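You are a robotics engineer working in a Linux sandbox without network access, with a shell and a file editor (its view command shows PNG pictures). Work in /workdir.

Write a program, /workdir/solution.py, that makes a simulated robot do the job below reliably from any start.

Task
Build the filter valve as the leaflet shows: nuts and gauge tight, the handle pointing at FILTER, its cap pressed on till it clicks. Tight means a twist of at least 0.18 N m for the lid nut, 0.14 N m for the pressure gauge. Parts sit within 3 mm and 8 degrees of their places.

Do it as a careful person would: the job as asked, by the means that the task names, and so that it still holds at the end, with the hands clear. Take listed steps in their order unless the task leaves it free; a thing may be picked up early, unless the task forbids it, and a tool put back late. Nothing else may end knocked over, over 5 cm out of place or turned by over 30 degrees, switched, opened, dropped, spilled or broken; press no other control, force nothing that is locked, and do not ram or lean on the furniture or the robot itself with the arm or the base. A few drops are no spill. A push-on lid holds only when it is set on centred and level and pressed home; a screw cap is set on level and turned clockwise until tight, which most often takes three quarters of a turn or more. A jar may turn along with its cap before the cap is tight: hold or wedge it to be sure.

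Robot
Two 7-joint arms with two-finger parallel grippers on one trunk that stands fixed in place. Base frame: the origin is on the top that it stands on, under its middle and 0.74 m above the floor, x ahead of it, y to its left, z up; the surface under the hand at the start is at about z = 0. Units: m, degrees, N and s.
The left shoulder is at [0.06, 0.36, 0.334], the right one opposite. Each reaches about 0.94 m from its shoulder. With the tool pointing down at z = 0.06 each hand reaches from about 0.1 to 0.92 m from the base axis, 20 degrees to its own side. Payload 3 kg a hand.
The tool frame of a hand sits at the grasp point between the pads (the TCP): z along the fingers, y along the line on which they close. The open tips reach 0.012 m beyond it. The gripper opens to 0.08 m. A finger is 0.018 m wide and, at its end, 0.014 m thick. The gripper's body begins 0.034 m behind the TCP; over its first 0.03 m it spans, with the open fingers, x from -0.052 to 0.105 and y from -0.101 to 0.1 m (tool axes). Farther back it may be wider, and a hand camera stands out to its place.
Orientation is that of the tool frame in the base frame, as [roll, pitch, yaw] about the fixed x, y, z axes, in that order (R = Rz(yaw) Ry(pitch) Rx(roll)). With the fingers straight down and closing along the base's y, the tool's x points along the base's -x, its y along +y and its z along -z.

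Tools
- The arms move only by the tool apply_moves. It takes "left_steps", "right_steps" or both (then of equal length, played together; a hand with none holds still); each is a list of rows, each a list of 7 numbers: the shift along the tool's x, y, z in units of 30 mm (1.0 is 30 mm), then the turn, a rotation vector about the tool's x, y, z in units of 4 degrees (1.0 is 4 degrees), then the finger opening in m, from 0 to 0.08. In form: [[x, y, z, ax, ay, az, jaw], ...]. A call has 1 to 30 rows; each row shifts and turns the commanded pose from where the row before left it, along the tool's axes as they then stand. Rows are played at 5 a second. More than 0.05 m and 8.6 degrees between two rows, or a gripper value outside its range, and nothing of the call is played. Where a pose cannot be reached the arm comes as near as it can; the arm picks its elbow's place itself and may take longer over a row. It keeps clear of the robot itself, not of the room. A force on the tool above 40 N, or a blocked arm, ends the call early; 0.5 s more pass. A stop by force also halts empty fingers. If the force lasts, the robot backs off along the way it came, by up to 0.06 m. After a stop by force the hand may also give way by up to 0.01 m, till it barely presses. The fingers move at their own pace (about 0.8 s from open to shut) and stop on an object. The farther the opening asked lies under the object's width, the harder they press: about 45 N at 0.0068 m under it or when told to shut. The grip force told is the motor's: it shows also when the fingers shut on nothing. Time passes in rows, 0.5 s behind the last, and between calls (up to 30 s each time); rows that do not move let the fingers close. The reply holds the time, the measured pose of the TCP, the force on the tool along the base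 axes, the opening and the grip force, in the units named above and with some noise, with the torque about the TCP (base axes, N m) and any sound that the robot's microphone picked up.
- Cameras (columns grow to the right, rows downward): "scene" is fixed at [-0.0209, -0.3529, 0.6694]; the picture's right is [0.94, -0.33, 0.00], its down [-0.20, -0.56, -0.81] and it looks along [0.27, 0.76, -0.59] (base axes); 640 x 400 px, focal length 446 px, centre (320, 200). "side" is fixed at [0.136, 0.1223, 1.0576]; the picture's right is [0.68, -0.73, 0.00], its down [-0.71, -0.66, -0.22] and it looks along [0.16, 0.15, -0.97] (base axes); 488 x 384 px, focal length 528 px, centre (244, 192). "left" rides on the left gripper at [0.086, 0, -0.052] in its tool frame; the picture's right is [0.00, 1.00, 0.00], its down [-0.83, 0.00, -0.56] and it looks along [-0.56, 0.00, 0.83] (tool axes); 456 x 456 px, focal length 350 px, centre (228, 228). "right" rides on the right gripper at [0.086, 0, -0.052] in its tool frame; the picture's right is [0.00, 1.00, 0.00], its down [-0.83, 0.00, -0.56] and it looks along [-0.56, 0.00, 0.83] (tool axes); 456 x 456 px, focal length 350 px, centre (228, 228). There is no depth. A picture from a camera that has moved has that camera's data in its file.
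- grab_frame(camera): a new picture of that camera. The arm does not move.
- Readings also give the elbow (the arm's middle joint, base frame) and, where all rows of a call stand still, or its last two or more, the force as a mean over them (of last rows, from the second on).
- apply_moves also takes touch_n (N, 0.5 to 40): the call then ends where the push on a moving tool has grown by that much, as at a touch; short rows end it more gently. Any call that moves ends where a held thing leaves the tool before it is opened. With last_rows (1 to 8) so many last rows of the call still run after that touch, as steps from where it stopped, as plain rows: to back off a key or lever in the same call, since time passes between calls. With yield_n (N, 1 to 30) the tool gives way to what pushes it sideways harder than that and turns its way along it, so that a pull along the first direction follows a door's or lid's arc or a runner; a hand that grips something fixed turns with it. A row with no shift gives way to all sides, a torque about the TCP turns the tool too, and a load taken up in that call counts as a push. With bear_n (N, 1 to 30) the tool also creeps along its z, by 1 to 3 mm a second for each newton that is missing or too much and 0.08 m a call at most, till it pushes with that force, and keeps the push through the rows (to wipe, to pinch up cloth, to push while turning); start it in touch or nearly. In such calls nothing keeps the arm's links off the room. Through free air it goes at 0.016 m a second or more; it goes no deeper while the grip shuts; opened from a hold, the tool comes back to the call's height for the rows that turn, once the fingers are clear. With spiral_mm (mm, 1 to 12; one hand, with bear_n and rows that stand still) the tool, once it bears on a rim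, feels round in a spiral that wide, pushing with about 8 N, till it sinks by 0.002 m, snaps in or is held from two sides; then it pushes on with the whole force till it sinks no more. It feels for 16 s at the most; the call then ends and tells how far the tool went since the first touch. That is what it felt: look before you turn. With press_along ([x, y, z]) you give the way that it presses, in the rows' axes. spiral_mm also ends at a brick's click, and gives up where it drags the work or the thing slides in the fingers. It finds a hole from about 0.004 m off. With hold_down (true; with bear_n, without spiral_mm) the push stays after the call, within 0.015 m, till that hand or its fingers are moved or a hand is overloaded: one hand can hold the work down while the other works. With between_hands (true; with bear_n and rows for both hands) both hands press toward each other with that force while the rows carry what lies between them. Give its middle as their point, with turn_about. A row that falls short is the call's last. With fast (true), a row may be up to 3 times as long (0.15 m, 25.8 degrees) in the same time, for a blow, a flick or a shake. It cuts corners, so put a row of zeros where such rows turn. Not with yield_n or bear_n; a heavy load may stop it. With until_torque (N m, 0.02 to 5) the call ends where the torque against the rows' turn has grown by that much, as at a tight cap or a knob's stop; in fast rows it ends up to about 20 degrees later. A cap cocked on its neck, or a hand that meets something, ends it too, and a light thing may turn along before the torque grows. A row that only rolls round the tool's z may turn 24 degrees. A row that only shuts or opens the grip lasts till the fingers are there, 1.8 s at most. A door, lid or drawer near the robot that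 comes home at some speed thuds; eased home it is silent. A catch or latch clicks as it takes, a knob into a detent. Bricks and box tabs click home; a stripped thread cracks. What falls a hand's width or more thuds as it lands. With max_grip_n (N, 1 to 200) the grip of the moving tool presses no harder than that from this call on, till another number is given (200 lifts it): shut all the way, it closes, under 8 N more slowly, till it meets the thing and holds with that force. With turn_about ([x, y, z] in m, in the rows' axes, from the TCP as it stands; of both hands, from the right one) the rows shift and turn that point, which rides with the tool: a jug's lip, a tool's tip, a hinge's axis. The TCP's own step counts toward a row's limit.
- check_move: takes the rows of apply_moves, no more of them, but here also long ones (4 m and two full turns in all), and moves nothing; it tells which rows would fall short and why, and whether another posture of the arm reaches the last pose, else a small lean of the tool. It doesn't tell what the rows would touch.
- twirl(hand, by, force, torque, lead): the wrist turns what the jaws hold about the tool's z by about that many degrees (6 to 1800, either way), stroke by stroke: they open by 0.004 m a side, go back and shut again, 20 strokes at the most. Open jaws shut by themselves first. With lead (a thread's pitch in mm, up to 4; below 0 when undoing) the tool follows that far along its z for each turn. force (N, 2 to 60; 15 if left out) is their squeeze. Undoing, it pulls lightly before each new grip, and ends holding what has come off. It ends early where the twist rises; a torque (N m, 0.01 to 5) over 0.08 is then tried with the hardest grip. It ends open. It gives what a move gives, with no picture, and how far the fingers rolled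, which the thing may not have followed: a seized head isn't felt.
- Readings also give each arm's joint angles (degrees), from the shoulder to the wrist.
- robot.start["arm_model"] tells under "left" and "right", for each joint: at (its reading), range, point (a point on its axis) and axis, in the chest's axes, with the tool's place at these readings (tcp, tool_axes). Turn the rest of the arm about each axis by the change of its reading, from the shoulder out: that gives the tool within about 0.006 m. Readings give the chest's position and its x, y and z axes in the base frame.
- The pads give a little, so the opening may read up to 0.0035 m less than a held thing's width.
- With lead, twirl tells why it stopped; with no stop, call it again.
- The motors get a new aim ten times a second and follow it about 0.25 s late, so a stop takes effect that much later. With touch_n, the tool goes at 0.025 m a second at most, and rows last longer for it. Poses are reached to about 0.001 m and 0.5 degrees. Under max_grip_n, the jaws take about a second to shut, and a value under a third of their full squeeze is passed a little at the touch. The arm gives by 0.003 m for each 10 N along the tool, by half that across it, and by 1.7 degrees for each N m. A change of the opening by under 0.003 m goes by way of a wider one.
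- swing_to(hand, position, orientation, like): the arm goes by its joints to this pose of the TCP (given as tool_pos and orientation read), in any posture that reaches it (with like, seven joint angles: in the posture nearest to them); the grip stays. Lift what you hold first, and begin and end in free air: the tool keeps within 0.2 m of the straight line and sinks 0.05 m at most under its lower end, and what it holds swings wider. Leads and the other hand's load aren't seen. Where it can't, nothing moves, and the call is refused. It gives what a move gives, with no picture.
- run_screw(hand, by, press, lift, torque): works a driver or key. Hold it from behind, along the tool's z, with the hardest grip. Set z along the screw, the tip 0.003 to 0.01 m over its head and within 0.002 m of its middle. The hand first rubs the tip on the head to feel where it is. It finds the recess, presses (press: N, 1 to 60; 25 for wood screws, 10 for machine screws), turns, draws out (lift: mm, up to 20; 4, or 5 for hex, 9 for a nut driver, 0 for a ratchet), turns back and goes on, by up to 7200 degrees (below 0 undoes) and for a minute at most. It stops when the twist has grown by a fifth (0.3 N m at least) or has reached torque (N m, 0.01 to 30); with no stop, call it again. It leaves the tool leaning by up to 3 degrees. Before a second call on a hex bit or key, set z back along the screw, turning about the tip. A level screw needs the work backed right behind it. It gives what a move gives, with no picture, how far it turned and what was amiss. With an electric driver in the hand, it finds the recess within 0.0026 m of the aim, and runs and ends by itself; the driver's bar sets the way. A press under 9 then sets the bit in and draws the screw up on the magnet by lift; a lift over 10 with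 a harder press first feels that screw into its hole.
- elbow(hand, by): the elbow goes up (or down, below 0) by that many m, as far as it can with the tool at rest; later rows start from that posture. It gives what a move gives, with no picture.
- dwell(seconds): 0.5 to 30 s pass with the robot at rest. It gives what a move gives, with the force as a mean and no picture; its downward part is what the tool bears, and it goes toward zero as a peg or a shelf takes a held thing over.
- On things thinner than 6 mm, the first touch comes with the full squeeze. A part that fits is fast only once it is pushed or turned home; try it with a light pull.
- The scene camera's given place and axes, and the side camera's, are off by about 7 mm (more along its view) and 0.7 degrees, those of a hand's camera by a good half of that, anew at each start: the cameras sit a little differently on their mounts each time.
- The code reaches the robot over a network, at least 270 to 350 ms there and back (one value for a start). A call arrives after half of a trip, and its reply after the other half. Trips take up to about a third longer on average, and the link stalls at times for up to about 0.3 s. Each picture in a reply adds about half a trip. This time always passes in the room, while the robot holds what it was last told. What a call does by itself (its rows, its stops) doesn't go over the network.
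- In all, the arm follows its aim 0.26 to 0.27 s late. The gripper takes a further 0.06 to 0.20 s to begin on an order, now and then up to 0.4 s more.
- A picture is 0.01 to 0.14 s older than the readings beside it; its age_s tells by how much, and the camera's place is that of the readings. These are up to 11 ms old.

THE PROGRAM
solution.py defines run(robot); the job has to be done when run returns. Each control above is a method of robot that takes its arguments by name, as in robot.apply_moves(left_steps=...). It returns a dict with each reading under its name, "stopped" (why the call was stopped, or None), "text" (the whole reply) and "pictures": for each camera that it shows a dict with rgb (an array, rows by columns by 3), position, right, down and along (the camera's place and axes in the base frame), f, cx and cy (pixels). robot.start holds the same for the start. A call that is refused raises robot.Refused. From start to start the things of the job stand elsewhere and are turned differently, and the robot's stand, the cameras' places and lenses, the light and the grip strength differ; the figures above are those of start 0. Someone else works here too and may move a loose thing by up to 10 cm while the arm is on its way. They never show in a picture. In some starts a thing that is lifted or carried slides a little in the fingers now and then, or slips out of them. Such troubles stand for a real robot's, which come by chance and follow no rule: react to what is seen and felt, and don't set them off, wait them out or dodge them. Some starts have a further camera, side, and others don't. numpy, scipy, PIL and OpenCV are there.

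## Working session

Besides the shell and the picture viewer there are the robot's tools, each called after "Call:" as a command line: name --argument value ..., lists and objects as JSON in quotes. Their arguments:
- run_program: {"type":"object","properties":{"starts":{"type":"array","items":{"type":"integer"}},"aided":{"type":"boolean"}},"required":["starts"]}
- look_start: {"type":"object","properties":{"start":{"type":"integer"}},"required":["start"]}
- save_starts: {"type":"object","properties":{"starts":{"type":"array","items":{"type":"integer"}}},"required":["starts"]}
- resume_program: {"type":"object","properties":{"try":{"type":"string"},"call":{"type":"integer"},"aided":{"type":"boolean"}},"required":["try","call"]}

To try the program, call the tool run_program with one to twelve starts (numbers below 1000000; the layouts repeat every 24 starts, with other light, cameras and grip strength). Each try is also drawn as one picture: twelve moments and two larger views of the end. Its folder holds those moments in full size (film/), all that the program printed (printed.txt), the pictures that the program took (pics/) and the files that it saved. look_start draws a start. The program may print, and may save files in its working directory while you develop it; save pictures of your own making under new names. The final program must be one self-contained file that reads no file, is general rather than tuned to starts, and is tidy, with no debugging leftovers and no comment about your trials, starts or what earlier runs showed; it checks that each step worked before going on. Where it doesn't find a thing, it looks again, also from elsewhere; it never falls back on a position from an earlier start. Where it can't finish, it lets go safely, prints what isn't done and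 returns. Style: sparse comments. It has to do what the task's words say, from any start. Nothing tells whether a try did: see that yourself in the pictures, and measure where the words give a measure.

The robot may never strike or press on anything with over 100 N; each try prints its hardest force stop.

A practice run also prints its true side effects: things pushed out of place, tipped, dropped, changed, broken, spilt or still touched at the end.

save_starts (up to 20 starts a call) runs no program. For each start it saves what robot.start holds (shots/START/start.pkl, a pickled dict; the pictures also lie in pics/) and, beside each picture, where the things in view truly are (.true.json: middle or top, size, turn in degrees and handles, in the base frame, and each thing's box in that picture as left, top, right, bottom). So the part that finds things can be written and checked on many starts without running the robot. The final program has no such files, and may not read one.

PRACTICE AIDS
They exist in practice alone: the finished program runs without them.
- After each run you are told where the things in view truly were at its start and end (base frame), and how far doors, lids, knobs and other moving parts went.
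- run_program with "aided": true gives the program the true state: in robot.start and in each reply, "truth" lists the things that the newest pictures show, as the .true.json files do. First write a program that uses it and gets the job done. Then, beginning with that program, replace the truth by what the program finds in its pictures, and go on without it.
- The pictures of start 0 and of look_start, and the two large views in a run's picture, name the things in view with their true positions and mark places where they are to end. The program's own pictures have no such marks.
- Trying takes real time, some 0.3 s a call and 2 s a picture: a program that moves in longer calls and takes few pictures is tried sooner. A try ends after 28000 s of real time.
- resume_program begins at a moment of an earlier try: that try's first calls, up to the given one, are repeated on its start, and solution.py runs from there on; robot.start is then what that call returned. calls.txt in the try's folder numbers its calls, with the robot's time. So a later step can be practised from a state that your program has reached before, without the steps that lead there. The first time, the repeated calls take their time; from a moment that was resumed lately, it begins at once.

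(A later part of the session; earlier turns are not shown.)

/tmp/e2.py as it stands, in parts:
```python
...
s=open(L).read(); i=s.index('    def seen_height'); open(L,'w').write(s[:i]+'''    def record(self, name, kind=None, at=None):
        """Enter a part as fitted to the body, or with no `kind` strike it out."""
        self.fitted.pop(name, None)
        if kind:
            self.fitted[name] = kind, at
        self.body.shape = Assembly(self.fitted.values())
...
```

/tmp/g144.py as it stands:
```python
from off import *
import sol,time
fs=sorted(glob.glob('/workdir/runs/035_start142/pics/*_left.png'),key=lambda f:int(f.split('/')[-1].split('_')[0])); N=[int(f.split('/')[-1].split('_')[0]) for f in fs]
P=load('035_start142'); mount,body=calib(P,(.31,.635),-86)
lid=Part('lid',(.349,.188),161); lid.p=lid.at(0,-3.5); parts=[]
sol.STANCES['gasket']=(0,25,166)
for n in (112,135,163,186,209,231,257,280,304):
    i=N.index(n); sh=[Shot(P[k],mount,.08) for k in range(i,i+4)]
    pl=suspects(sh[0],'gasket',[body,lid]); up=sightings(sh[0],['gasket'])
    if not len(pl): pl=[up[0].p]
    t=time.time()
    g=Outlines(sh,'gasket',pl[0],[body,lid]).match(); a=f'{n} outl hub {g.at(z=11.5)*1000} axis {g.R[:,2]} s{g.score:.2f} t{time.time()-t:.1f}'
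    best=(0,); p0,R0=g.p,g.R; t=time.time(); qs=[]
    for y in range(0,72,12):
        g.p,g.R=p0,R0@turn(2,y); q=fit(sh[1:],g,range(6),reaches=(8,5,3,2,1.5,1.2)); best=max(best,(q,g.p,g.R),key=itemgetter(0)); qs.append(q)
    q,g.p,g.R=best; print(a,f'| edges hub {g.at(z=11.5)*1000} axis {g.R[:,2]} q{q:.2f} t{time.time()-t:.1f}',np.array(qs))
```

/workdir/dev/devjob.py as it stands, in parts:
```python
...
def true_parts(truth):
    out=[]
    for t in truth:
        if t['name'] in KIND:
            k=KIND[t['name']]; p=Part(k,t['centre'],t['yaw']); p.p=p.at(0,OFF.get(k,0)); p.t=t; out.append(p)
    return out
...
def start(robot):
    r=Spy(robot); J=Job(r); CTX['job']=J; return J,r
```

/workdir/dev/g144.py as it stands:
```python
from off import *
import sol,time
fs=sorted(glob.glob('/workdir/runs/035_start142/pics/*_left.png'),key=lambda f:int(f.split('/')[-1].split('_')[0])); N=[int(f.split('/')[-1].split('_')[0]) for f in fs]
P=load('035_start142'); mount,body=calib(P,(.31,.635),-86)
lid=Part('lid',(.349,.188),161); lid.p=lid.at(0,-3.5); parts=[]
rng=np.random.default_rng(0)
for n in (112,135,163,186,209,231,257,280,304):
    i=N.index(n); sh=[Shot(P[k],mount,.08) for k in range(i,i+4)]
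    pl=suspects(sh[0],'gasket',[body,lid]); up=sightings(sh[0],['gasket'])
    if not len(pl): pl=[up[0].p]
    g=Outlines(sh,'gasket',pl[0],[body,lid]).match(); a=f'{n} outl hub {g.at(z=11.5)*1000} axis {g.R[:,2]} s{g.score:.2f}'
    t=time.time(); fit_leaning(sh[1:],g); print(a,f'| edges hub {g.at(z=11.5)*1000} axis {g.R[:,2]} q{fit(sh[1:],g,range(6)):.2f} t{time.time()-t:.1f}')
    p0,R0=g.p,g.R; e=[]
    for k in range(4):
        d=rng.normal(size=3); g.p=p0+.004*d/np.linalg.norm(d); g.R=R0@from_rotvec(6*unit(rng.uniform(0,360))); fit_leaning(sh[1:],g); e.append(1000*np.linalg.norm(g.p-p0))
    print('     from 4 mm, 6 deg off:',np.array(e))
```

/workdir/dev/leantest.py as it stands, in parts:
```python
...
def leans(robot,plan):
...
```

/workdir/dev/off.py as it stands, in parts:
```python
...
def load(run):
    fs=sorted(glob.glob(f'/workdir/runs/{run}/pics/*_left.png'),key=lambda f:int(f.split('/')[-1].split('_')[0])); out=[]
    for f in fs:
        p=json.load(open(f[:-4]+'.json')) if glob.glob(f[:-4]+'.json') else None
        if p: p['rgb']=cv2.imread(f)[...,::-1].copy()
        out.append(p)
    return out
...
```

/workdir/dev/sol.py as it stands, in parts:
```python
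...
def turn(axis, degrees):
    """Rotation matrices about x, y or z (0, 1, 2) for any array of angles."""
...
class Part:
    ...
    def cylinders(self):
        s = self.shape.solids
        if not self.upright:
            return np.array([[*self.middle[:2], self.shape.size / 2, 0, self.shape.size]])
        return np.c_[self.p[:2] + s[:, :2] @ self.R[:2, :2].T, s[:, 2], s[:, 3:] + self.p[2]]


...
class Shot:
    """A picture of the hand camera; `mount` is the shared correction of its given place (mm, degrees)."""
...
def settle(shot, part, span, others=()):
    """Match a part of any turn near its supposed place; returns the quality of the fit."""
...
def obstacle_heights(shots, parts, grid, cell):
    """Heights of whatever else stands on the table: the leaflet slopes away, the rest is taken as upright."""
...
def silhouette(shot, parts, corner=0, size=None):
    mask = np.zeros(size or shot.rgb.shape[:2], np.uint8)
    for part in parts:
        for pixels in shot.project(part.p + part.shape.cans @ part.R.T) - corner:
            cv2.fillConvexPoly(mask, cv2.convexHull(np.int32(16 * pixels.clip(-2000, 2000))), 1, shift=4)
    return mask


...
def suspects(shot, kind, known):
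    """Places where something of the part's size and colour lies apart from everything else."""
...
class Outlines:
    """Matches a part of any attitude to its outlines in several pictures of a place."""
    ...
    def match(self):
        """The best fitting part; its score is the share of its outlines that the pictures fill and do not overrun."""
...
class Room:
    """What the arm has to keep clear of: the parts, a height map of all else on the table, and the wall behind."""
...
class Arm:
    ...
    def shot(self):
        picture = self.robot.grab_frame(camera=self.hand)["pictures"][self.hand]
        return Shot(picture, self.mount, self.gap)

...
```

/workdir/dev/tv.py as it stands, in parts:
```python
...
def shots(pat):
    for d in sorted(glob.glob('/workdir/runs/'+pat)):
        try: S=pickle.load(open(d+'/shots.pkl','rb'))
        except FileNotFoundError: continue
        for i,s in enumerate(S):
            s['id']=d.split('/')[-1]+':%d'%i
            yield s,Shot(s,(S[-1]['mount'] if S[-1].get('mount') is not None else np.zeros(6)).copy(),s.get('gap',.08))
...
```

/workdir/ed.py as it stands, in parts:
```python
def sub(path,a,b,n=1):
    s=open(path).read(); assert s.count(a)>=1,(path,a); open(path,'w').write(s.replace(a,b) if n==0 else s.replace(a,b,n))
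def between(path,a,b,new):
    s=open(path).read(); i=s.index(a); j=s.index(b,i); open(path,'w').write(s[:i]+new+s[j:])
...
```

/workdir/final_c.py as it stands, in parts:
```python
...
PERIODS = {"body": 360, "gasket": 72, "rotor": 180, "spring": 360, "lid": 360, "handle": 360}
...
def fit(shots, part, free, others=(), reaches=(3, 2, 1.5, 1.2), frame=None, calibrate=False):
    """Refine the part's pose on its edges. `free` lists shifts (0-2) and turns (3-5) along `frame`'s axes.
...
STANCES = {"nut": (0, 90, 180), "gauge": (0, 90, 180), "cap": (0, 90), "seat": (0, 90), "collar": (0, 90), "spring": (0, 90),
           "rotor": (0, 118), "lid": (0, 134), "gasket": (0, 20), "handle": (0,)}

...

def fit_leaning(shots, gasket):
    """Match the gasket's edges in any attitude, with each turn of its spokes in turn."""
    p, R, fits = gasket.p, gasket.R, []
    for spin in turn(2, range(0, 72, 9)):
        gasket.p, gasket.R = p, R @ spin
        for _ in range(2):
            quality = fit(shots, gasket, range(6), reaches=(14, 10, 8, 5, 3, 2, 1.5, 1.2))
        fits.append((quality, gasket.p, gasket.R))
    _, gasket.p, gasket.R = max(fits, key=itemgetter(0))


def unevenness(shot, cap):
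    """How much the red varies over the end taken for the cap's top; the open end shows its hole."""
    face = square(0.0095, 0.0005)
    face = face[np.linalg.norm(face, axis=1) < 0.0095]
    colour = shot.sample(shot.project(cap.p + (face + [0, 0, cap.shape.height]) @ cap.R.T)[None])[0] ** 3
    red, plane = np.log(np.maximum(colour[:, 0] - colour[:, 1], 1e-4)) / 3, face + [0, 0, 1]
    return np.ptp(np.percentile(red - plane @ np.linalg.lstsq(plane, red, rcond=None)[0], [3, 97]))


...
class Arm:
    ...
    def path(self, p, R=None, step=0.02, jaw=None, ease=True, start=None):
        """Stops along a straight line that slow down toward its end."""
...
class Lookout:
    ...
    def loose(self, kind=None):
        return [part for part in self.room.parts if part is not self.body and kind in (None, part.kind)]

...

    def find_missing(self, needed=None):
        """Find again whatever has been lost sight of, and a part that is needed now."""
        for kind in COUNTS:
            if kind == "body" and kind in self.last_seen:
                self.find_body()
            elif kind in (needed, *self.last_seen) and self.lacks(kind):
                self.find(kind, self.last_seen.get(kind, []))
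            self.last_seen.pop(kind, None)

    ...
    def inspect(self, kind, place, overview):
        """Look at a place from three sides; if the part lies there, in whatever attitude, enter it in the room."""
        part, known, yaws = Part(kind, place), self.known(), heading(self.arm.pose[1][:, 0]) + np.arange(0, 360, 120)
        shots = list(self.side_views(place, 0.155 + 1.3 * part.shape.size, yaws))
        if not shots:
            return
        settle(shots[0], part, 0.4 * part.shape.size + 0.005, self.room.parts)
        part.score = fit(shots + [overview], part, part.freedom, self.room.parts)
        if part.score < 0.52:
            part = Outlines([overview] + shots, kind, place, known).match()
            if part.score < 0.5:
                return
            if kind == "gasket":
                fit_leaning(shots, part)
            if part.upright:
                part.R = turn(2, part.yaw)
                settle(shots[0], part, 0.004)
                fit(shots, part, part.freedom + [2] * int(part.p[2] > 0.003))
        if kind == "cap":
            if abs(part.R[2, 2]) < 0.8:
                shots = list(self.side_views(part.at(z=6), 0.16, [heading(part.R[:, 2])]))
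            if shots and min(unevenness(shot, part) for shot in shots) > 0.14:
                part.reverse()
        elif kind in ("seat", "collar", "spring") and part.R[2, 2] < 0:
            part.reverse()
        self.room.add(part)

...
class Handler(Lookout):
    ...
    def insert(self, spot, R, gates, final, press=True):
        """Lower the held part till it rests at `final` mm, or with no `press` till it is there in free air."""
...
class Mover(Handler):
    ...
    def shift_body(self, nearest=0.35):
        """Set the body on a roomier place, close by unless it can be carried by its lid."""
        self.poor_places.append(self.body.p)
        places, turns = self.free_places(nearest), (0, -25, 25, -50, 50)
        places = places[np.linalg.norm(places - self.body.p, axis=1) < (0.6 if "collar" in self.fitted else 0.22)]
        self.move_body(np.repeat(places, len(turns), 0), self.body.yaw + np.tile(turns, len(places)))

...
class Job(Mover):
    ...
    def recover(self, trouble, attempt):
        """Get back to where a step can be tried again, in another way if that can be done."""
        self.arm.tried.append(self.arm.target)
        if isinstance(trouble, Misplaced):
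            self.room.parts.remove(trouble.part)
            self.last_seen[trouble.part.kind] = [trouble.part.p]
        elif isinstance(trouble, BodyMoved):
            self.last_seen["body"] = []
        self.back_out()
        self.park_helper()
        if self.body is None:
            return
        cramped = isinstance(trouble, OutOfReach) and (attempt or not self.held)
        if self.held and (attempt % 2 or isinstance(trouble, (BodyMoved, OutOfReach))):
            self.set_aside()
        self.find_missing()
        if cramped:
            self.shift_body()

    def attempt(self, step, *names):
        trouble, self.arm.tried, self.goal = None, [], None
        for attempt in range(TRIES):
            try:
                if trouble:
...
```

```bash
cd /workdir/dev; cat > hm.py <<'E'
import pickle,sys
from sol import *
from devjob import true_parts
np.set_printoptions(precision=3,suppress=True,linewidth=160)
S=pickle.load(open('/workdir/runs/036_start2/shots.pkl','rb'))
print([s['tag'] for s in S[:13]])
m=S[20]['mount']; sh=[Shot(s,m,s['gap']) for s in S[:7]]
T=list({(p.kind,round(p.p[0],2),round(p.p[1],2)):p for s in S[:7] for p in true_parts(s['truth'])}.values())
room=Room(); room.parts=T; H=obstacle_heights(sh,T,room.grid,room.CELL)
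k=5; im=cv2.applyColorMap(np.uint8(H/.27*255),cv2.COLORMAP_VIRIDIS); im=cv2.resize(im,None,fx=k,fy=k,interpolation=cv2.INTER_NEAREST)
px=lambda p:tuple(np.int32(((np.array(p[:2])-room.LOW[:2])/room.CELL+.5)*k)[::-1].tolist())
for t in {t['name']+str(t['centre']):t for s in S[:7] for t in s['truth']}.values():
    if t['name'].startswith(('carton','filter valve leaf')):
        print(t)
        c=np.array(t['centre']); sz=np.array(t['size']); R=turn(2,t['yaw'])
        pts=[px(c+R@(sz/2*[a,b,0])) for a,b in((1,1),(1,-1),(-1,-1),(-1,1))]; cv2.polylines(im,[np.array(pts)],True,(0,0,255),1)
for p in T:
    for x,y,r,*_ in p.cylinders(): cv2.circle(im,px((x,y)),int(r/room.CELL*k),(255,255,255),1)
l=Part('lid',(.513,.344),-7.4+172.1+15.1)
for x,y,r,*_ in l.cylinders(): cv2.circle(im,px((x,y)),int(r/room.CELL*k),(255,0,255),1)
cv2.imwrite('/tmp/m.png',im[::-1,::-1])
E
python hm.py; sed -n '/^class Arm/,/^# ----/p' ../final_c.py | sed -n 1,215p
```

```text
['9 view', '12 view', '15 view', '18 view', '21 view', '24 view', '28 view', '31 view', '35 view', '39 view', '44 view', '49 view', '54 aim_at']
{'name': 'carton of filter cartridges', 'centre': [0.655, 0.51, 0.06], 'size': [0.28, 0.17, 0.12], 'yaw': -87.0, 'tilt': 0, 'foot_top_z': [0.0, 0.12]}
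{'name': 'filter valve leaflet', 'centre': [0.666, 0.102, 0.133], 'size': [0.42, 0.193, 0.265], 'yaw': -91.0, 'tilt': 0, 'foot_top_z': [0.0, 0.265]}
class Arm:
    def __init__(self, robot, hand, state, room):
        self.robot, self.hand, self.state, self.room = robot, hand, state, room
        self.kin = Kinematics(robot.start, hand)
        self.aim, self.jaw = self.pose, 0.08
        self.mount = np.zeros(6)
        self.other = None
        self.load, self.upward = np.zeros((0, 3)), None
        self.target, self.tried, self.heard = self.q, [], False
        self.berth = 0.04
        self.dice = np.random.default_rng(0)

    def read(self, name):
        return np.array(self.state[f"{self.hand}_{name}"], float)

    @property
    def pose(self):
        return self.read("tool_pos"), Rotation.from_euler("xyz", self.read("orientation"), degrees=True).as_matrix()

    @property
    def q(self):
        return self.read("joint angles")

    @property
    def gap(self):
        return float(self.read("finger_gap"))

    def call(self, control, **arguments):
        try:
            reply = getattr(self.robot, control)(**arguments)
        except self.robot.Refused as refusal:
            raise OutOfReach("the robot refused a move") from refusal
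        self.state.update(reply)
        self.heard |= any(sound in str(reply.get("heard")) for sound in ("snap", "click"))
        return reply

    def shot(self):
        picture = self.robot.grab_frame(camera=self.hand)["pictures"][self.hand]
        return Shot(picture, self.mount, self.gap)

    def rows(self, stops):
        """Rows through the given (place, axes, opening) stops, from the commanded pose on."""
        rows, (p0, R0) = [], self.aim
        for p, R, jaw in stops:
            rows.append([*(R0.T @ (p - p0) / 0.03).tolist(), *(rotvec(R0.T @ R) / 4).tolist(), float(jaw)])
            p0, R0 = p, R
        return {f"{self.hand}_steps": rows}

    def play(self, stops, **guards):
        """Play the stops; returns why the call was stopped, if it was."""
        for first in range(0, len(stops), 30):
            batch, start = stops[first:first + 30], self.aim
            stopped = self.call("apply_moves", **self.rows(batch), **guards)["stopped"]
            self.aim, self.jaw = batch[-1][:2], batch[-1][2]
            if stopped or guards.keys() & {"bear_n", "yield_n"}:
                self.aim = self.pose
                if "yield_n" not in guards and all(np.linalg.norm(rotvec(start[1].T @ stop[1])) < 0.1 for stop in batch):
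                    self.aim = self.aim[0], start[1]
            if stopped:
                return stopped
        return None

    def path(self, p, R=None, step=0.02, jaw=None, ease=True, start=None):
        """Stops along a straight line that slow down toward its end."""
        p0, R0 = start or self.aim
        p, R = np.asarray(p, float), R0 if R is None else R
        twist = rotvec(R0.T @ R)
        count = max(np.linalg.norm(p - p0) / step, np.linalg.norm(twist) / 7, 1)
        if ease and np.linalg.norm(p - p0) > 0.004:
            shares = np.sin(np.linspace(0, np.pi / 2, int(np.ceil(1.6 * count)) + 3)[1:])
        else:
            shares = np.linspace(0, 1, int(np.ceil(count - 1e-6)) + 1)[1:]
        return [(p0 + s * (p - p0), R0 @ from_rotvec(s * twist), self.jaw if jaw is None else jaw) for s in shares]

    def line(self, p, R=None, step=0.02, jaw=None, ease=True, **guards):
        return self.play(self.path(p, R, step, jaw, ease), **guards)

    def move(self, *way, **settings):
        """A line that nothing should stop."""
        if self.line(*way, **settings):
            self.check_load()
            raise Trouble("the arm was stopped on its way")

    def check_load(self):
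        if len(self.load) and self.gap < 0.003:
            raise Trouble("a part slipped out of the fingers")

    def draw_back(self, distance, step=0.012):
        p, R = self.aim
        self.move(p - distance * R[:, 2], step=step)

    def grip(self, jaw, force=200):
        return self.play([(*self.aim, jaw)] * 2, max_grip_n=force)

    def can_follow(self, *poses):
        reply = self.robot.check_move(**self.rows([(p, R, self.jaw) for p, R in poses]))
        return "fall short" not in reply["text"]

    def gaps(self, q, hand=True):
        """Clearance of postures from the robot itself and from the room."""
        balls = self.kin.balls(q)
        own = np.minimum(ball_gap(balls, balls, LIMB, TRUNK) - 0.038,
                         ball_gap(balls, self.other.kin.balls(self.other.q), ~TRUNK) - 0.015)
        links = (BALL_LINK > 2) & ((BALL_LINK < 7) | (BALL_AT[:, 2] < -0.11))
        points, radii = balls[..., links, :], BALL_RADIUS[links]
        if hand:
            p, R = self.kin.tool(q)
            carried = np.vstack([PALM[::5], finger_points(self.gap)[::4], self.load])
            points = np.concatenate([points, p[..., None, :] + carried @ np.swapaxes(R, -1, -2)], -2)
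            radii = np.r_[radii, np.zeros(len(carried))]
        return own, (np.minimum(self.room.clearance(points), points[..., 2]) - radii).min(-1)

    def swing(self, start, goal, longest=60.0):
        """Swing from posture to posture in legs, short enough to keep the arm on the checked way."""
        span = abs(goal - start)[:6].max()
        if span <= longest:
            p, R = self.kin.tool(goal)
            try:
                reply = self.call("swing_to", hand=self.hand, position=p.tolist(), like=goal.tolist(),
                                  orientation=Rotation.from_matrix(R).as_euler("xyz", degrees=True).tolist())
                self.aim = self.pose if reply["stopped"] else (p, R)
                self.check_load()
                if reply["stopped"]:
                    self.berth += 0.03
                    raise Trouble("the arm was stopped on its way")
                return True
            except OutOfReach:
                if span < 5:
                    return False
        stops = np.linspace(start, goal, max(2, int(np.ceil(span / longest))) + 1)
        return all(self.swing(a, b) for a, b in zip(stops, stops[1:]))

    def travel(self, goal):
        """Swing to a posture, giving the room a wider berth after each knock if there is such a way."""
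        for need in sorted({self.berth, 0.04, 0.018}, reverse=True):
            way = Journey(self, goal, need).way()
            if way:
                return all(self.swing(a, b) for a, b in zip(way, way[1:]))
        return False

    def plans(self, options, opening, skip=(), floor=0.0008):
        """Rank the options, each with the postures in which the arm could begin it."""
        places, axes = (np.array([[pose[k] for pose in option.poses] for option in options]) for k in (0, 1))
        hand = np.vstack([PALM, finger_points(opening)])
        wanted = np.r_[np.full(len(PALM), 0.016), np.full(len(hand) - len(PALM), 0.008)]
        points = places[:, :, None] + hand @ np.swapaxes(axes, -1, -2)
        spare = np.where(points[..., 2] < floor, -9, self.room.clearance(points, skip, 0.016) / wanted).min((1, 2))
        costs = np.array([option.cost for option in options]) + 3 * (1 - spare) ** 2 + 4 * (spare < 0.25)
        found, tried = [], 0
        for k in np.argsort(costs):
            if tried >= 24 or (tried >= 6 and costs[k] > min(f[0] for f in found) + 0.5):
                break
            first = self.kin.postures(places[k, 0], axes[k, 0]) if spare[k] > 0.05 else []
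            if not len(first):
                continue
            chain, good = [first], True
            for p, R in options[k].poses[1:]:
                q, arrived = self.kin.follow(chain[-1], p, R)
                chain, good = chain + [q], good & arrived
            chain = np.array(chain)
            own, room = self.gaps(chain, hand=False)
            slack = self.kin.slack(chain).min((0, 2))
            good &= (slack > 3) & (own[0] > 0.012) & (own.min(0) > 0.001) & (room.min(0) > 0.01)
            cost = (costs[k] + 1.5 * np.clip(1 - slack / 20, 0, 1) ** 2 + 1.5 * np.clip(1 - own.min(0) / 0.04, 0, 1) ** 2
                    + 2 * np.clip(1 - room.min(0) / 0.06, 0, 1) ** 2 + np.linalg.norm(chain[:2] - first, axis=2).max(0) / 80
                    + np.linalg.norm((first - self.q) * [1, 1, 1, 1, 1, 1, 0.4], axis=1) / 500
                    + (first[:, 1] / 110) ** 4 + 0.5 * (first[:, 2] / 120) ** 2
                    + sum(abs(first - q).max(1) < 30 for q in self.tried))
            chosen = []
            for i in np.flatnonzero(good)[np.argsort(cost[good])]:
                if len(chosen) < 3 and all(abs(first[i] - first[j]).max() > 40 for j in chosen):
                    chosen.append(i)
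                    found.append((cost[i], options[k], first[i]))
            tried += bool(chosen)
        return sorted(found, key=lambda f: f[0])

    def approach(self, options, opening, **limits):
        """Go to the first pose of the best option that the arm can carry out, and return that option."""
        for _, option, posture in self.plans(options, opening, **limits)[:14] if options else ():
            self.target = posture
            if self.travel(posture):
                self.aim = option.poses[0]
                if len(option.poses) == 1 or self.can_follow(*option.poses[1:]):
                    return option
        raise OutOfReach("no way for the arm to get there")


def descent(p, R, back):
    return [(p - back * R[:, 2], R), (p, R)]


# ---------------------------------------------------------------- keeping track of the table
```

View /tmp/m.png

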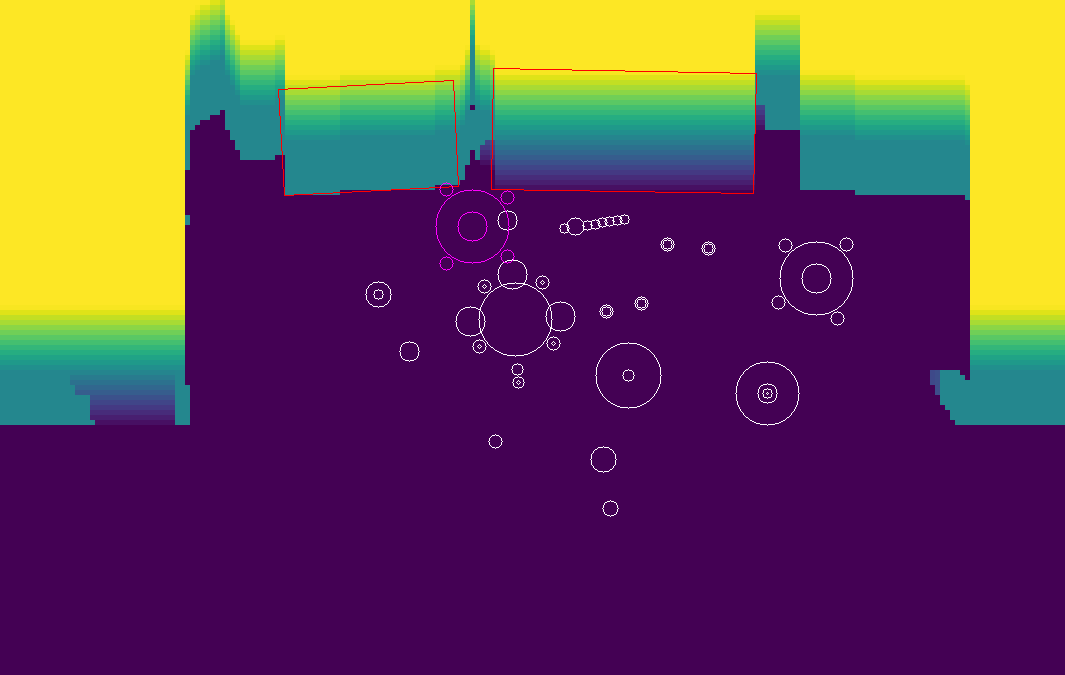

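```bash
cd /workdir; cat > e.py <<'E'
from ed import *
X='/workdir/src/37_fallen.py'
sub(X,'"lid": (0, 134)','"lid": (0, 20, 134)')
between(X,'def fit_leaning','def unevenness','''def fit_leaning(shots, part):
    """Match a flat part's edges in any attitude, starting from each turn about its own axis."""
    p, R, fits = part.p, part.R, []
    for spin in turn(2, np.linspace(0, PERIODS[part.kind], 18, endpoint=False)):
        part.p, part.R = p, R @ spin
        for _ in range(2):
            quality = fit(shots, part, range(6), reaches=(14, 10, 8, 5, 3, 2, 1.5, 1.2))
        fits.append((quality, part.p, part.R))
    _, part.p, part.R = max(fits, key=itemgetter(0))


''')
sub(L,'''            if kind == "gasket":
                fit_leaning''','''            if kind in ("gasket", "lid") and part.R[2, 2] > 0.7:
                fit_leaning''')
sub(L,'''    def find_missing(self''','''    def doubt(self, part):
        """Strike out a loose part, so that it is looked for anew."""
        self.room.parts.remove(part)
        self.last_seen[part.kind] = [part.p]

    def find_missing(self''')
sub(J,'''            self.room.parts.remove(trouble.part)
            self.last_seen[trouble.part.kind] = [trouble.part.p]
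''','''            self.doubt(trouble.part)
''')
sub(J,'''        if cramped:
            self.shift_body()
''','''        if cramped:
            self.shift_body()
            # A part that leaned on the body lies otherwise now.
            for part in self.loose():
                if not part.upright:
                    self.doubt(part)
''')
E
python e.py; sh build.sh; python final.py; cp solution.py final_c.py; diff final_b.py final_c.py; cd dev; python g144.py | cut -c1-170 | head -5; cd ..
cat > solution.py <<'E'
import sys; sys.path.insert(0,'/workdir/dev')
from leantest import *
def run(robot):
    x=robot.start['left_tool_pos'][0]
    leans(robot,[('lid','gauge',.02)] if x<.1 else [('lid','seat',.02)])
E
```

```text
2214 lines; longest 125 ; over 125: 0
640c640
< # The tilts at which a part can come to rest; rings and the spring are the same either way up.
---
> # The tilts at which a part can come to rest or lean; rings and the spring are the same either way up.
642c642
<            "rotor": (0, 118), "lid": (0, 134), "gasket": (0, 166), "handle": (0,)}
---
>            "rotor": (0, 118), "lid": (0, 20, 134), "gasket": (0, 20), "handle": (0,)}
743a744,754
> def fit_leaning(shots, part):
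>     """Match a flat part's edges in any attitude, starting from each turn about its own axis."""
>     p, R, fits = part.p, part.R, []
>     for spin in turn(2, np.linspace(0, PERIODS[part.kind], 18, endpoint=False)):
>         part.p, part.R = p, R @ spin
>         for _ in range(2):
>             quality = fit(shots, part, range(6), reaches=(14, 10, 8, 5, 3, 2, 1.5, 1.2))
>         fits.append((quality, part.p, part.R))
>     _, part.p, part.R = max(fits, key=itemgetter(0))
> 
> 
1240a1252,1256
>     def doubt(self, part):
>         """Strike out a loose part, so that it is looked for anew."""
>         self.room.parts.remove(part)
>         self.last_seen[part.kind] = [part.p]
> 
1291a1308,1309
>             if kind in ("gasket", "lid") and part.R[2, 2] > 0.7:
>                 fit_leaning(shots, part)
1292a1311
>                 part.R = turn(2, part.yaw)
1385a1405,1407
>     if part.kind == "gasket":
>         over_foot = ((p + finger_points(opening) @ R.T - part.p) @ part.R[:, 2]).min()
>         p += max(grasp.lowest / 1000 - over_foot, 0) * part.R[:, 2]
1410c1432,1433
<                 if abs(y) > 0.4:
---
>                 # The fingers get at a leaning gasket's short hub only along its axis.
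>                 if abs(y) > 0.4 or (part.kind == "gasket" and not part.upright and z > -0.98):
2130,2131c2153
<             self.room.parts.remove(trouble.part)
<             self.last_seen[trouble.part.kind] = [trouble.part.p]
---
>             self.doubt(trouble.part)
2143a2166,2169
>             # A part that leaned on the body lies otherwise now.
>             for part in self.loose():
>                 if not part.upright:
>                     self.doubt(part)
mount [ 3.9   0.2   1.91  0.25 -0.01  0.28] [319.56 635.44   0.  ] -86.09153420611125 0.7310308218002319
112 outl hub [351.27 139.15  42.14] axis [-0.08 -0.58  0.81] s0.97 | edges hub [350.8  138.58  41.82] axis [-0.09 -0.6   0.79] q0.87 t2.1
     from 4 mm, 6 deg off: [0.   0.   0.01 0.  ]
135 outl hub [352.59 138.04  41.06] axis [ 0.04 -0.57  0.82] s0.99 | edges hub [352.58 138.03  40.42] axis [ 0.03 -0.58  0.81] q0.85 t1.8
     from 4 mm, 6 deg off: [0.   0.   0.01 0.  ]
```

Call:
run_program --starts '[1,2]' --aided true

```text
start 1: the program ran to its end; ended at 230 s after 127 calls; force stops 0; side effects: none; picture: runs/037_start1/film.png
truly, at the start (base frame, m): filter valve body middle [0.308, 0.571, 0.041], turned -89.0 degrees; spider gasket middle [0.208, 0.39, 0.009], turned -70.0 degrees; valve rotor middle [0.151, 0.222, 0.05], turned 158.0 degrees; spring seat middle [0.253, 0.714, 0.004], turned -30.0 degrees; spring seat middle [0.065, 0.475, 0.004], turned 63.0 degrees; valve spring middle [0.32, 0.262, 0.01], turned -100.0 degrees; valve lid middle [0.346, 0.15, 0.028], turned -93.0 degrees; thrust collar middle [0.106, 0.596, 0.004], turned -129.0 degrees; valve handle middle [0.459, 0.357, 0.009], turned 1.0 degrees; lid nut middle [0.469, 0.499, 0.008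], turned -29.0 degrees; lid nut middle [0.307, 0.393, 0.008], turned -96.0 degrees; lid nut middle [0.385, 0.391, 0.008], turned 165.0 degrees; lid nut middle [0.451, 0.449, 0.008], turned -82.0 degrees; stem cap middle [0.238, 0.776, 0.006], turned 81.0 degrees; pressure gauge middle [0.426, 0.771, 0.015], turned -137.0 degrees; carton of backwash hose middle [0.605, -0.05, 0.04], turned -92.0 degrees
truly, at the end (base frame, m): filter valve body middle [0.308, 0.571, 0.041], turned -89.0 degrees; spider gasket middle [0.208, 0.39, 0.009], turned -70.0 degrees; valve rotor middle [0.151, 0.222, 0.05], turned 158.0 degrees; spring seat middle [0.253, 0.714, 0.004], turned -30.0 degrees; spring seat middle [0.065, 0.475, 0.004], turned 63.0 degrees; valve spring middle [0.32, 0.262, 0.01], turned -100.0 degrees; valve lid middle [0.328, 0.892, 0.028], turned 0.0 degrees; thrust collar middle [0.106, 0.596, 0.004], turned -129.0 degrees; valve handle middle [0.459, 0.357, 0.009], turned 1.0 degrees; lid nut middle [0.469, 0.499, 0.008], turned -29.0 degrees; lid nut middle [0.307, 0.393, 0.008], turned -96.0 degrees; lid nut middle [0.385, 0.391, 0.008], turned 165.0 degrees; lid nut middle [0.451, 0.449, 0.008], turned -82.0 degrees; stem cap middle [0.238, 0.776, 0.006], turned 81.0 degrees; pressure gauge middle [0.426, 0.771, 0.015], turned -137.0 degrees; filter valve leaflet middle [0.611, 0.375, 0.133], turned -91.0 degrees

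start 2: the program ran to its end; ended at 444 s after 243 calls; force stops 0; side effects: none; picture: runs/037_start2/film.png
truly, at the start (base frame, m): filter valve body middle [0.356, 0.275, 0.041], turned -87.0 degrees; spider gasket middle [0.275, 0.095, 0.009], turned -70.0 degrees; valve rotor middle [0.246, -0.128, 0.05], turned -40.0 degrees; spring seat middle [0.523, 0.288, 0.004], turned -11.0 degrees; spring seat middle [0.313, 0.444, 0.004], turned -168.0 degrees; valve spring middle [0.063, 0.123, 0.01], turned -32.0 degrees; valve lid middle [0.431, -0.203, 0.028], turned -7.0 degrees; thrust collar middle [0.141, 0.134, 0.004], turned -83.0 degrees; valve handle middle [0.517, 0.152, 0.009], turned -172.0 degrees; lid nut middle [0.377, 0.129, 0.008], turned 109.0 degrees; lid nut middle [0.485, 0.032, 0.008], turned -89.0 degrees; lid nut middle [0.391, 0.074, 0.008], turned -77.0 degrees; lid nut middle [0.479, -0.034, 0.008], turned 83.0 degrees; stem cap middle [0.169, 0.307, 0.006], turned -151.0 degrees; pressure gauge middle [0.404, 0.495, 0.015], turned 173.0 degrees; carton of filter cartridges middle [0.655, 0.51, 0.06], turned -87.0 degrees
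truly, at the end (base frame, m): filter valve body middle [0.404, 0.288, 0.041], turned -38.0 degrees; spider gasket middle [0.275, 0.095, 0.009], turned -70.0 degrees; valve rotor middle [0.246, -0.128, 0.05], turned -40.0 degrees; spring seat middle [0.523, 0.29, 0.004], turned -11.0 degrees; spring seat middle [0.313, 0.444, 0.004], turned -168.0 degrees; valve spring middle [0.063, 0.123, 0.01], turned -32.0 degrees; valve lid middle [0.424, 0.653, 0.028], turned 0.0 degrees; thrust collar middle [0.141, 0.134, 0.004], turned -83.0 degrees; valve handle middle [0.517, 0.152, 0.009], turned -172.0 degrees; lid nut middle [0.377, 0.129, 0.008], turned 109.0 degrees; lid nut middle [0.485, 0.032, 0.008], turned -89.0 degrees; lid nut middle [0.391, 0.074, 0.008], turned -77.0 degrees; lid nut middle [0.479, -0.034, 0.008], turned 83.0 degrees; stem cap middle [0.169, 0.307, 0.006], turned -151.0 degrees; pressure gauge middle [0.404, 0.495, 0.015], turned 173.0 degrees; carton of filter cartridges middle [0.655, 0.51, 0.06], turned -87.0 degrees
Trying again, because the lid has been moved.
Trying again, because the lid cannot be reached.
Trying again, because the fingers did not close on the lid as they should.
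Trying again, because the fingers did not close on the lid as they should.
Trying again, because the fingers did not close on the lid as they should.
Trying again, because the lid cannot be reached.
```

```bash
cd /workdir; cp final_c.py solution.py; for s in 1 2; do echo "######## $s"; grep -E "=====|TRUTH|FOUND|RESULT|TROUBLE|Traceback|Error|inspect|outlines|gripped|real time" runs/037_start$s/log.txt | cut -c1-190; done
```

```text
######## 1
#54/12 ===== lid on gauge 87.9 85.0
#62/13 gripped lid True 50.1 [37.0] [-0.4 0.4 0.8] tilt 0
#84/18 inspected lid [0.365 0.79 0.028] 3 edges 0.296
#84/18   outlines [0.36 0.792 0.0471] axis [-0.342 4.19e-17 0.94] 0.771
#84/18 TRUTH lid [0.363, 0.793, 0.042] tilt 18;
#84/18 FOUND [0.371 0.786 0.0162] [-0.297 0.0777 0.952] 0.771
#89/18 gripped lid False 50.7 [36.8] [-0.2 0.7 0.7] tilt 0
#108/22 inspected lid [0.326 0.887 0.028] 3 edges 0.798
#108/22 TRUTH lid [0.326, 0.889, 0.028] tilt 0;
#108/22 FOUND [0.326 0.885 0] [0 0 1.0] 0.798
#116/23 gripped lid True 50.8 [37.2] [0.3 1.3 -0.4] tilt 0
#118/24 RESULT ok lid gauge
#127/24 real time 245.3
######## 2
#49/11 ===== lid on seat 78.8 77.2
#54/12 TROUBLE take lid the lid has been moved
#68/16 inspected lid [0.459 -0.133 0.028] 3 edges 0.799
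#75/17 gripped lid True 50.4 [28.8] [-0.8 0.6 0.3] tilt 0
#99/22 inspected lid [0.47 0.355 0.028] 3 edges 0.164
#99/22   outlines [0.554 0.355 0.0491] axis [0.589 -0.413 -0.695] 0.53
#99/22 TRUTH lid [0.511, 0.342, 0.047] tilt 23;
#99/22 FOUND [0.541 0.367 0.0703] [0.589 -0.413 -0.695] 0.53
#99/22 TROUBLE back the lid cannot be reached
#109/23 gripped the body 6.9 goal [0.408 0.232 0.008] -62.1
#129/28 inspected lid [0.505 0.352 0.028] 3 edges 0.368
#129/28   outlines [0.563 0.401 0.135] axis [-0.341 0.0298 0.94] 0.695
#129/28 TRUTH lid [0.505, 0.359, 0.032] tilt 5;
#129/28 FOUND [0.57 0.399 0.107] [-0.378 0.00366 0.926] 0.695
#134/28 gripped lid False 0.1 [21.1] [-0.3 0 -0.3] tilt 10.0
#134/28 TROUBLE back the fingers did not close on the lid as they should
#148/32 inspected lid [0.504 0.352 0.028] 3 edges 0.364
#148/32   outlines [0.571 0.406 0.137] axis [-0.262 -0.22 0.94] 0.705
#148/32 TRUTH lid [0.505, 0.359, 0.032] tilt 5;
#148/32 FOUND [0.584 0.42 0.115] [-0.278 -0.382 0.882] 0.705
#153/32 gripped lid False 0.2 [19.9] [-0.3 0.4 -0.1] tilt 0
#153/32 TROUBLE back the fingers did not close on the lid as they should
#167/36 inspected lid [0.47 0.355 0.028] 3 edges 0.216
#167/36   outlines [0.553 0.353 0.0459] axis [-0.342 0.0119 0.94] 0.603
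#167/36 TRUTH lid [0.505, 0.359, 0.032] tilt 5;
#167/36 FOUND [0.57 0.354 0.0147] [-0.374 0.0303 0.927] 0.603
#175/36 gripped lid False 0 [22.6] [-0.2 0.8 -0.1] tilt 40.0
#175/36 TROUBLE back the fingers did not close on the lid as they should
#194/40 inspected lid [0.504 0.354 0.028] 3 edges 0.212
#194/40   outlines [0.598 0.349 0.0521] axis [0.712 -0.1 -0.695] 0.824
#194/40 TRUTH lid [0.505, 0.359, 0.032] tilt 5;
#194/40 FOUND [0.576 0.355 0.0698] [0.712 -0.1 -0.695] 0.824
#194/40 TROUBLE back the lid cannot be reached
#203/41 gripped the body 7.1 goal [0.408 0.296 0.008] -37.4
#223/46 inspected lid [0.492 0.427 0.028] 3 edges 0.684
#223/46 TRUTH lid [0.495, 0.431, 0.028] tilt 0;
#223/46 FOUND [0.493 0.427 0] [0 0 1] 0.684
#230/47 gripped lid True 50.4 [28.9] [0.6 1.0 -1.1] tilt 0
#232/48 RESULT ok lid seat
#243/48 real time 431.3
```

```bash
cd /workdir/dev; cat > l3.py <<'E'
import pickle,time,sol
from sol import *
from devjob import true_parts
np.set_printoptions(precision=2,suppress=True,linewidth=160)
C={}
def case(run,i):
    if run not in C: C[run]=pickle.load(open(f'/workdir/runs/{run}/shots.pkl','rb'))
    S=C[run]
    sh=[Shot(s,S[i]['mount'],s['gap']) for s in S[i-3:i+1]]
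    T=[p for s in S[i-3:i+1] for p in true_parts(s['truth'])]
    lid=[p for p in T if p.kind=='lid'][-1]; known=list({(p.kind,round(p.p[0],2),round(p.p[1],2)):p for p in T if p.kind!='lid'}.values())
    return sh,lid,known
old=sol.evidence
def new(shot,kind,known):
    colours = shot.colours
    own = colours['dark']
    own = own.clip(0, 1) * shot.open_view * (cv2.dilate(silhouette(shot, known), np.ones((7, 7))) == 0)
    solid = ndimage.binary_fill_holes(ndimage.binary_closing(own > 0.5, iterations=2))
    against = (0.25 + 0.75 * colours["lit mat"])
    return np.where(ndimage.binary_erosion(solid), 1, own - (1 - own) * against).astype(np.float32)
CASES=[('036_start2',35,[.476,.341]),('036_start5',40,[.358,.253]),('037_start1',18,[.365,.79]),('037_start2',22,[.47,.355]),('037_start2',28,[.505,.352]),('037_start2',32,[.504,.352]),('037_start2',36,[.47,.355]),('037_start2',40,[.504,.354])]
rows=[]
for run,i,place in CASES:
    place=np.r_[place,.028]
    sh,lid,known=case(run,i); print(run,i,np.array(lid.t['centre'])*1000,lid.t['tilt'],lid.t['yaw'])
    for name,ev in (('old',old),('new',new)):
        sol.evidence=ev
        g=Outlines(sh,'lid',place,known).match(); a=f'  {name} {g.middle*1000} {g.R[:,2]} {g.score:.2f}'
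        if g.R[2,2]>.7: fit_leaning(sh[1:],g); a+=f' edges {g.middle*1000} tilt {np.degrees(np.arccos(g.R[2,2])):.1f} yaw {g.yaw:.0f} q {fit(sh[1:],g,range(6)):.2f}'
        print(a,'| suspects',np.round(suspects(sh[0],'lid',known)[:,:2]*1000).tolist())
    g=Part('lid',place); settle(sh[1],g,.4*g.shape.size+.005,known); fit(sh,g,g.freedom,known); fit_leaning(sh[1:],g)
    print(f'  direct edges {g.middle*1000} tilt {np.degrees(np.arccos(g.R[2,2])):.1f} yaw {g.yaw:.0f} q {fit(sh[1:],g,range(6)):.2f}')
    if i in(22,28,35): rows.append(np.hstack([np.hstack([s.rgb[...,::-1],cv2.cvtColor(np.uint8(127.5+127*new(s,'lid',known)),cv2.COLOR_GRAY2BGR)]) for s in sh[:3:2]]))
cv2.imwrite('/tmp/m.png',cv2.resize(np.vstack(rows),None,fx=.75,fy=.75,interpolation=cv2.INTER_AREA))
E
python l3.py
```

```text
036_start2 35 [496. 350.  48.] 24 -168.0
  old [494.45 348.43  48.28] [-0.09  0.33  0.94] 0.83 edges [496.02 350.09  48.27] tilt 24.2 yaw -168 q 0.77 | suspects [[476.0, 341.0], [663.0, 436.0], [596.0, 631.0]]
  new [494.14 348.74  48.28] [-0.09  0.33  0.94] 0.73 edges [496.02 350.09  48.27] tilt 24.2 yaw -168 q 0.77 | suspects [[595.0, 101.0], [783.0, 318.0], [493.0, 357.0]]
  direct edges [454.98 327.36  33.52] tilt 1.6 yaw 100 q 0.18
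036_start5 40 [360. 252.  36.] 9 -60.0
  old [359.9  253.95  36.96] [ 0.07 -0.09  0.99] 0.93 edges [360.27 252.26  36.17] tilt 9.3 yaw -60 q 0.75 | suspects [[98.0, 332.0], [358.0, 253.0], [612.0, 176.0], [609.0, 416.0]]
  new [359.9  252.74  37.11] [ 0.07 -0.14  0.99] 0.93 edges [360.27 252.27  36.17] tilt 9.3 yaw -60 q 0.75 | suspects [[358.0, 253.0], [578.0, 434.0]]
  direct edges [360.42 271.07  32.04] tilt 14.0 yaw 121 q 0.25
037_start1 18 [363. 793.  42.] 18 0.0
  old [360.42 791.71  47.07] [-0.34  0.    0.94] 0.77 edges [362.51 792.01  42.54] tilt 17.9 yaw 0 q 0.78 | suspects [[272.0, 1146.0], [511.0, 716.0], [365.0, 790.0], [523.0, 540.0]]
  new [360.11 791.4   47.07] [-0.34  0.    0.94] 0.62 edges [362.51 792.01  42.54] tilt 17.9 yaw 0 q 0.78 | suspects [[266.0, 1149.0], [365.0, 790.0]]
  direct edges [362.51 792.01  42.54] tilt 17.9 yaw 0 q 0.78
037_start2 22 [511. 342.  47.] 23 -5.0
  old [541.94 377.79 109.18] [-0.41  0.28  0.87] 0.48 edges [538.48 381.58 106.2 ] tilt 28.0 yaw 28 q 0.14 | suspects [[470.0, 355.0], [667.0, 419.0], [590.0, 628.0]]
  new [512.44 342.52  50.82] [0.43 0.05 0.9 ] 0.76 edges [510.93 341.39  46.82] tilt 22.9 yaw -5 q 0.75 | suspects [[595.0, 98.0], [788.0, 319.0], [507.0, 336.0]]
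  direct edges [464.74 346.07  31.47] tilt 11.2 yaw -101 q 0.15
037_start2 28 [505. 359.  32.] 5 -11.0
  old [561.09 400.49 137.84] [-0.34  0.03  0.94] 0.68 edges [553.61 402.55 140.49] tilt 16.1 yaw 162 q 0.13 | suspects [[454.0, 361.0]]
  new [505.12 355.76  28.  ] [0. 0. 1.] 0.47 edges [505.56 357.99  31.71] tilt 4.7 yaw -11 q 0.73 | suspects [[501.0, 365.0], [650.0, 119.0]]
  direct edges [505.56 357.99  31.71] tilt 4.7 yaw -11 q 0.73
037_start2 32 [505. 359.  32.] 5 -11.0
  old [570.83 406.12 136.62] [-0.26 -0.22  0.94] 0.70 edges [575.29 413.12 138.3 ] tilt 28.0 yaw 23 q 0.14 | suspects [[456.0, 361.0], [561.0, 95.0]]
  new [508.01 359.29  28.  ] [0. 0. 1.] 0.53 edges [505.36 358.06  32.04] tilt 4.7 yaw -11 q 0.72 | suspects [[500.0, 366.0], [566.0, 95.0]]
  direct edges [505.36 358.06  32.04] tilt 4.7 yaw -11 q 0.72
037_start2 36 [505. 359.  32.] 5 -11.0
  old [538.08 375.19  79.98] [-0.54  0.18  0.82] 0.59 edges [541.22 376.35  81.65] tilt 34.4 yaw 23 q 0.10 | suspects [[470.0, 355.0]]
  new [506.73 359.12  28.  ] [0. 0. 1.] 0.59 edges [505.46 358.12  31.94] tilt 4.7 yaw -11 q 0.71 | suspects [[567.0, 103.0], [504.0, 369.0]]
  direct edges [505.45 358.12  31.94] tilt 4.7 yaw -11 q 0.71
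037_start2 40 [505. 359.  32.] 5 -11.0
  old [599.5  348.08  52.12] [ 0.71 -0.12 -0.69] 0.83 | suspects [[456.0, 362.0], [558.0, 655.0]]
  new [504.75 357.08  28.  ] [0. 0. 1.] 0.48 edges [505.5  358.13  32.06] tilt 4.7 yaw -11 q 0.74 | suspects [[630.0, 93.0], [503.0, 367.0]]
  direct edges [505.5  358.13  32.06] tilt 4.7 yaw -11 q 0.74
```

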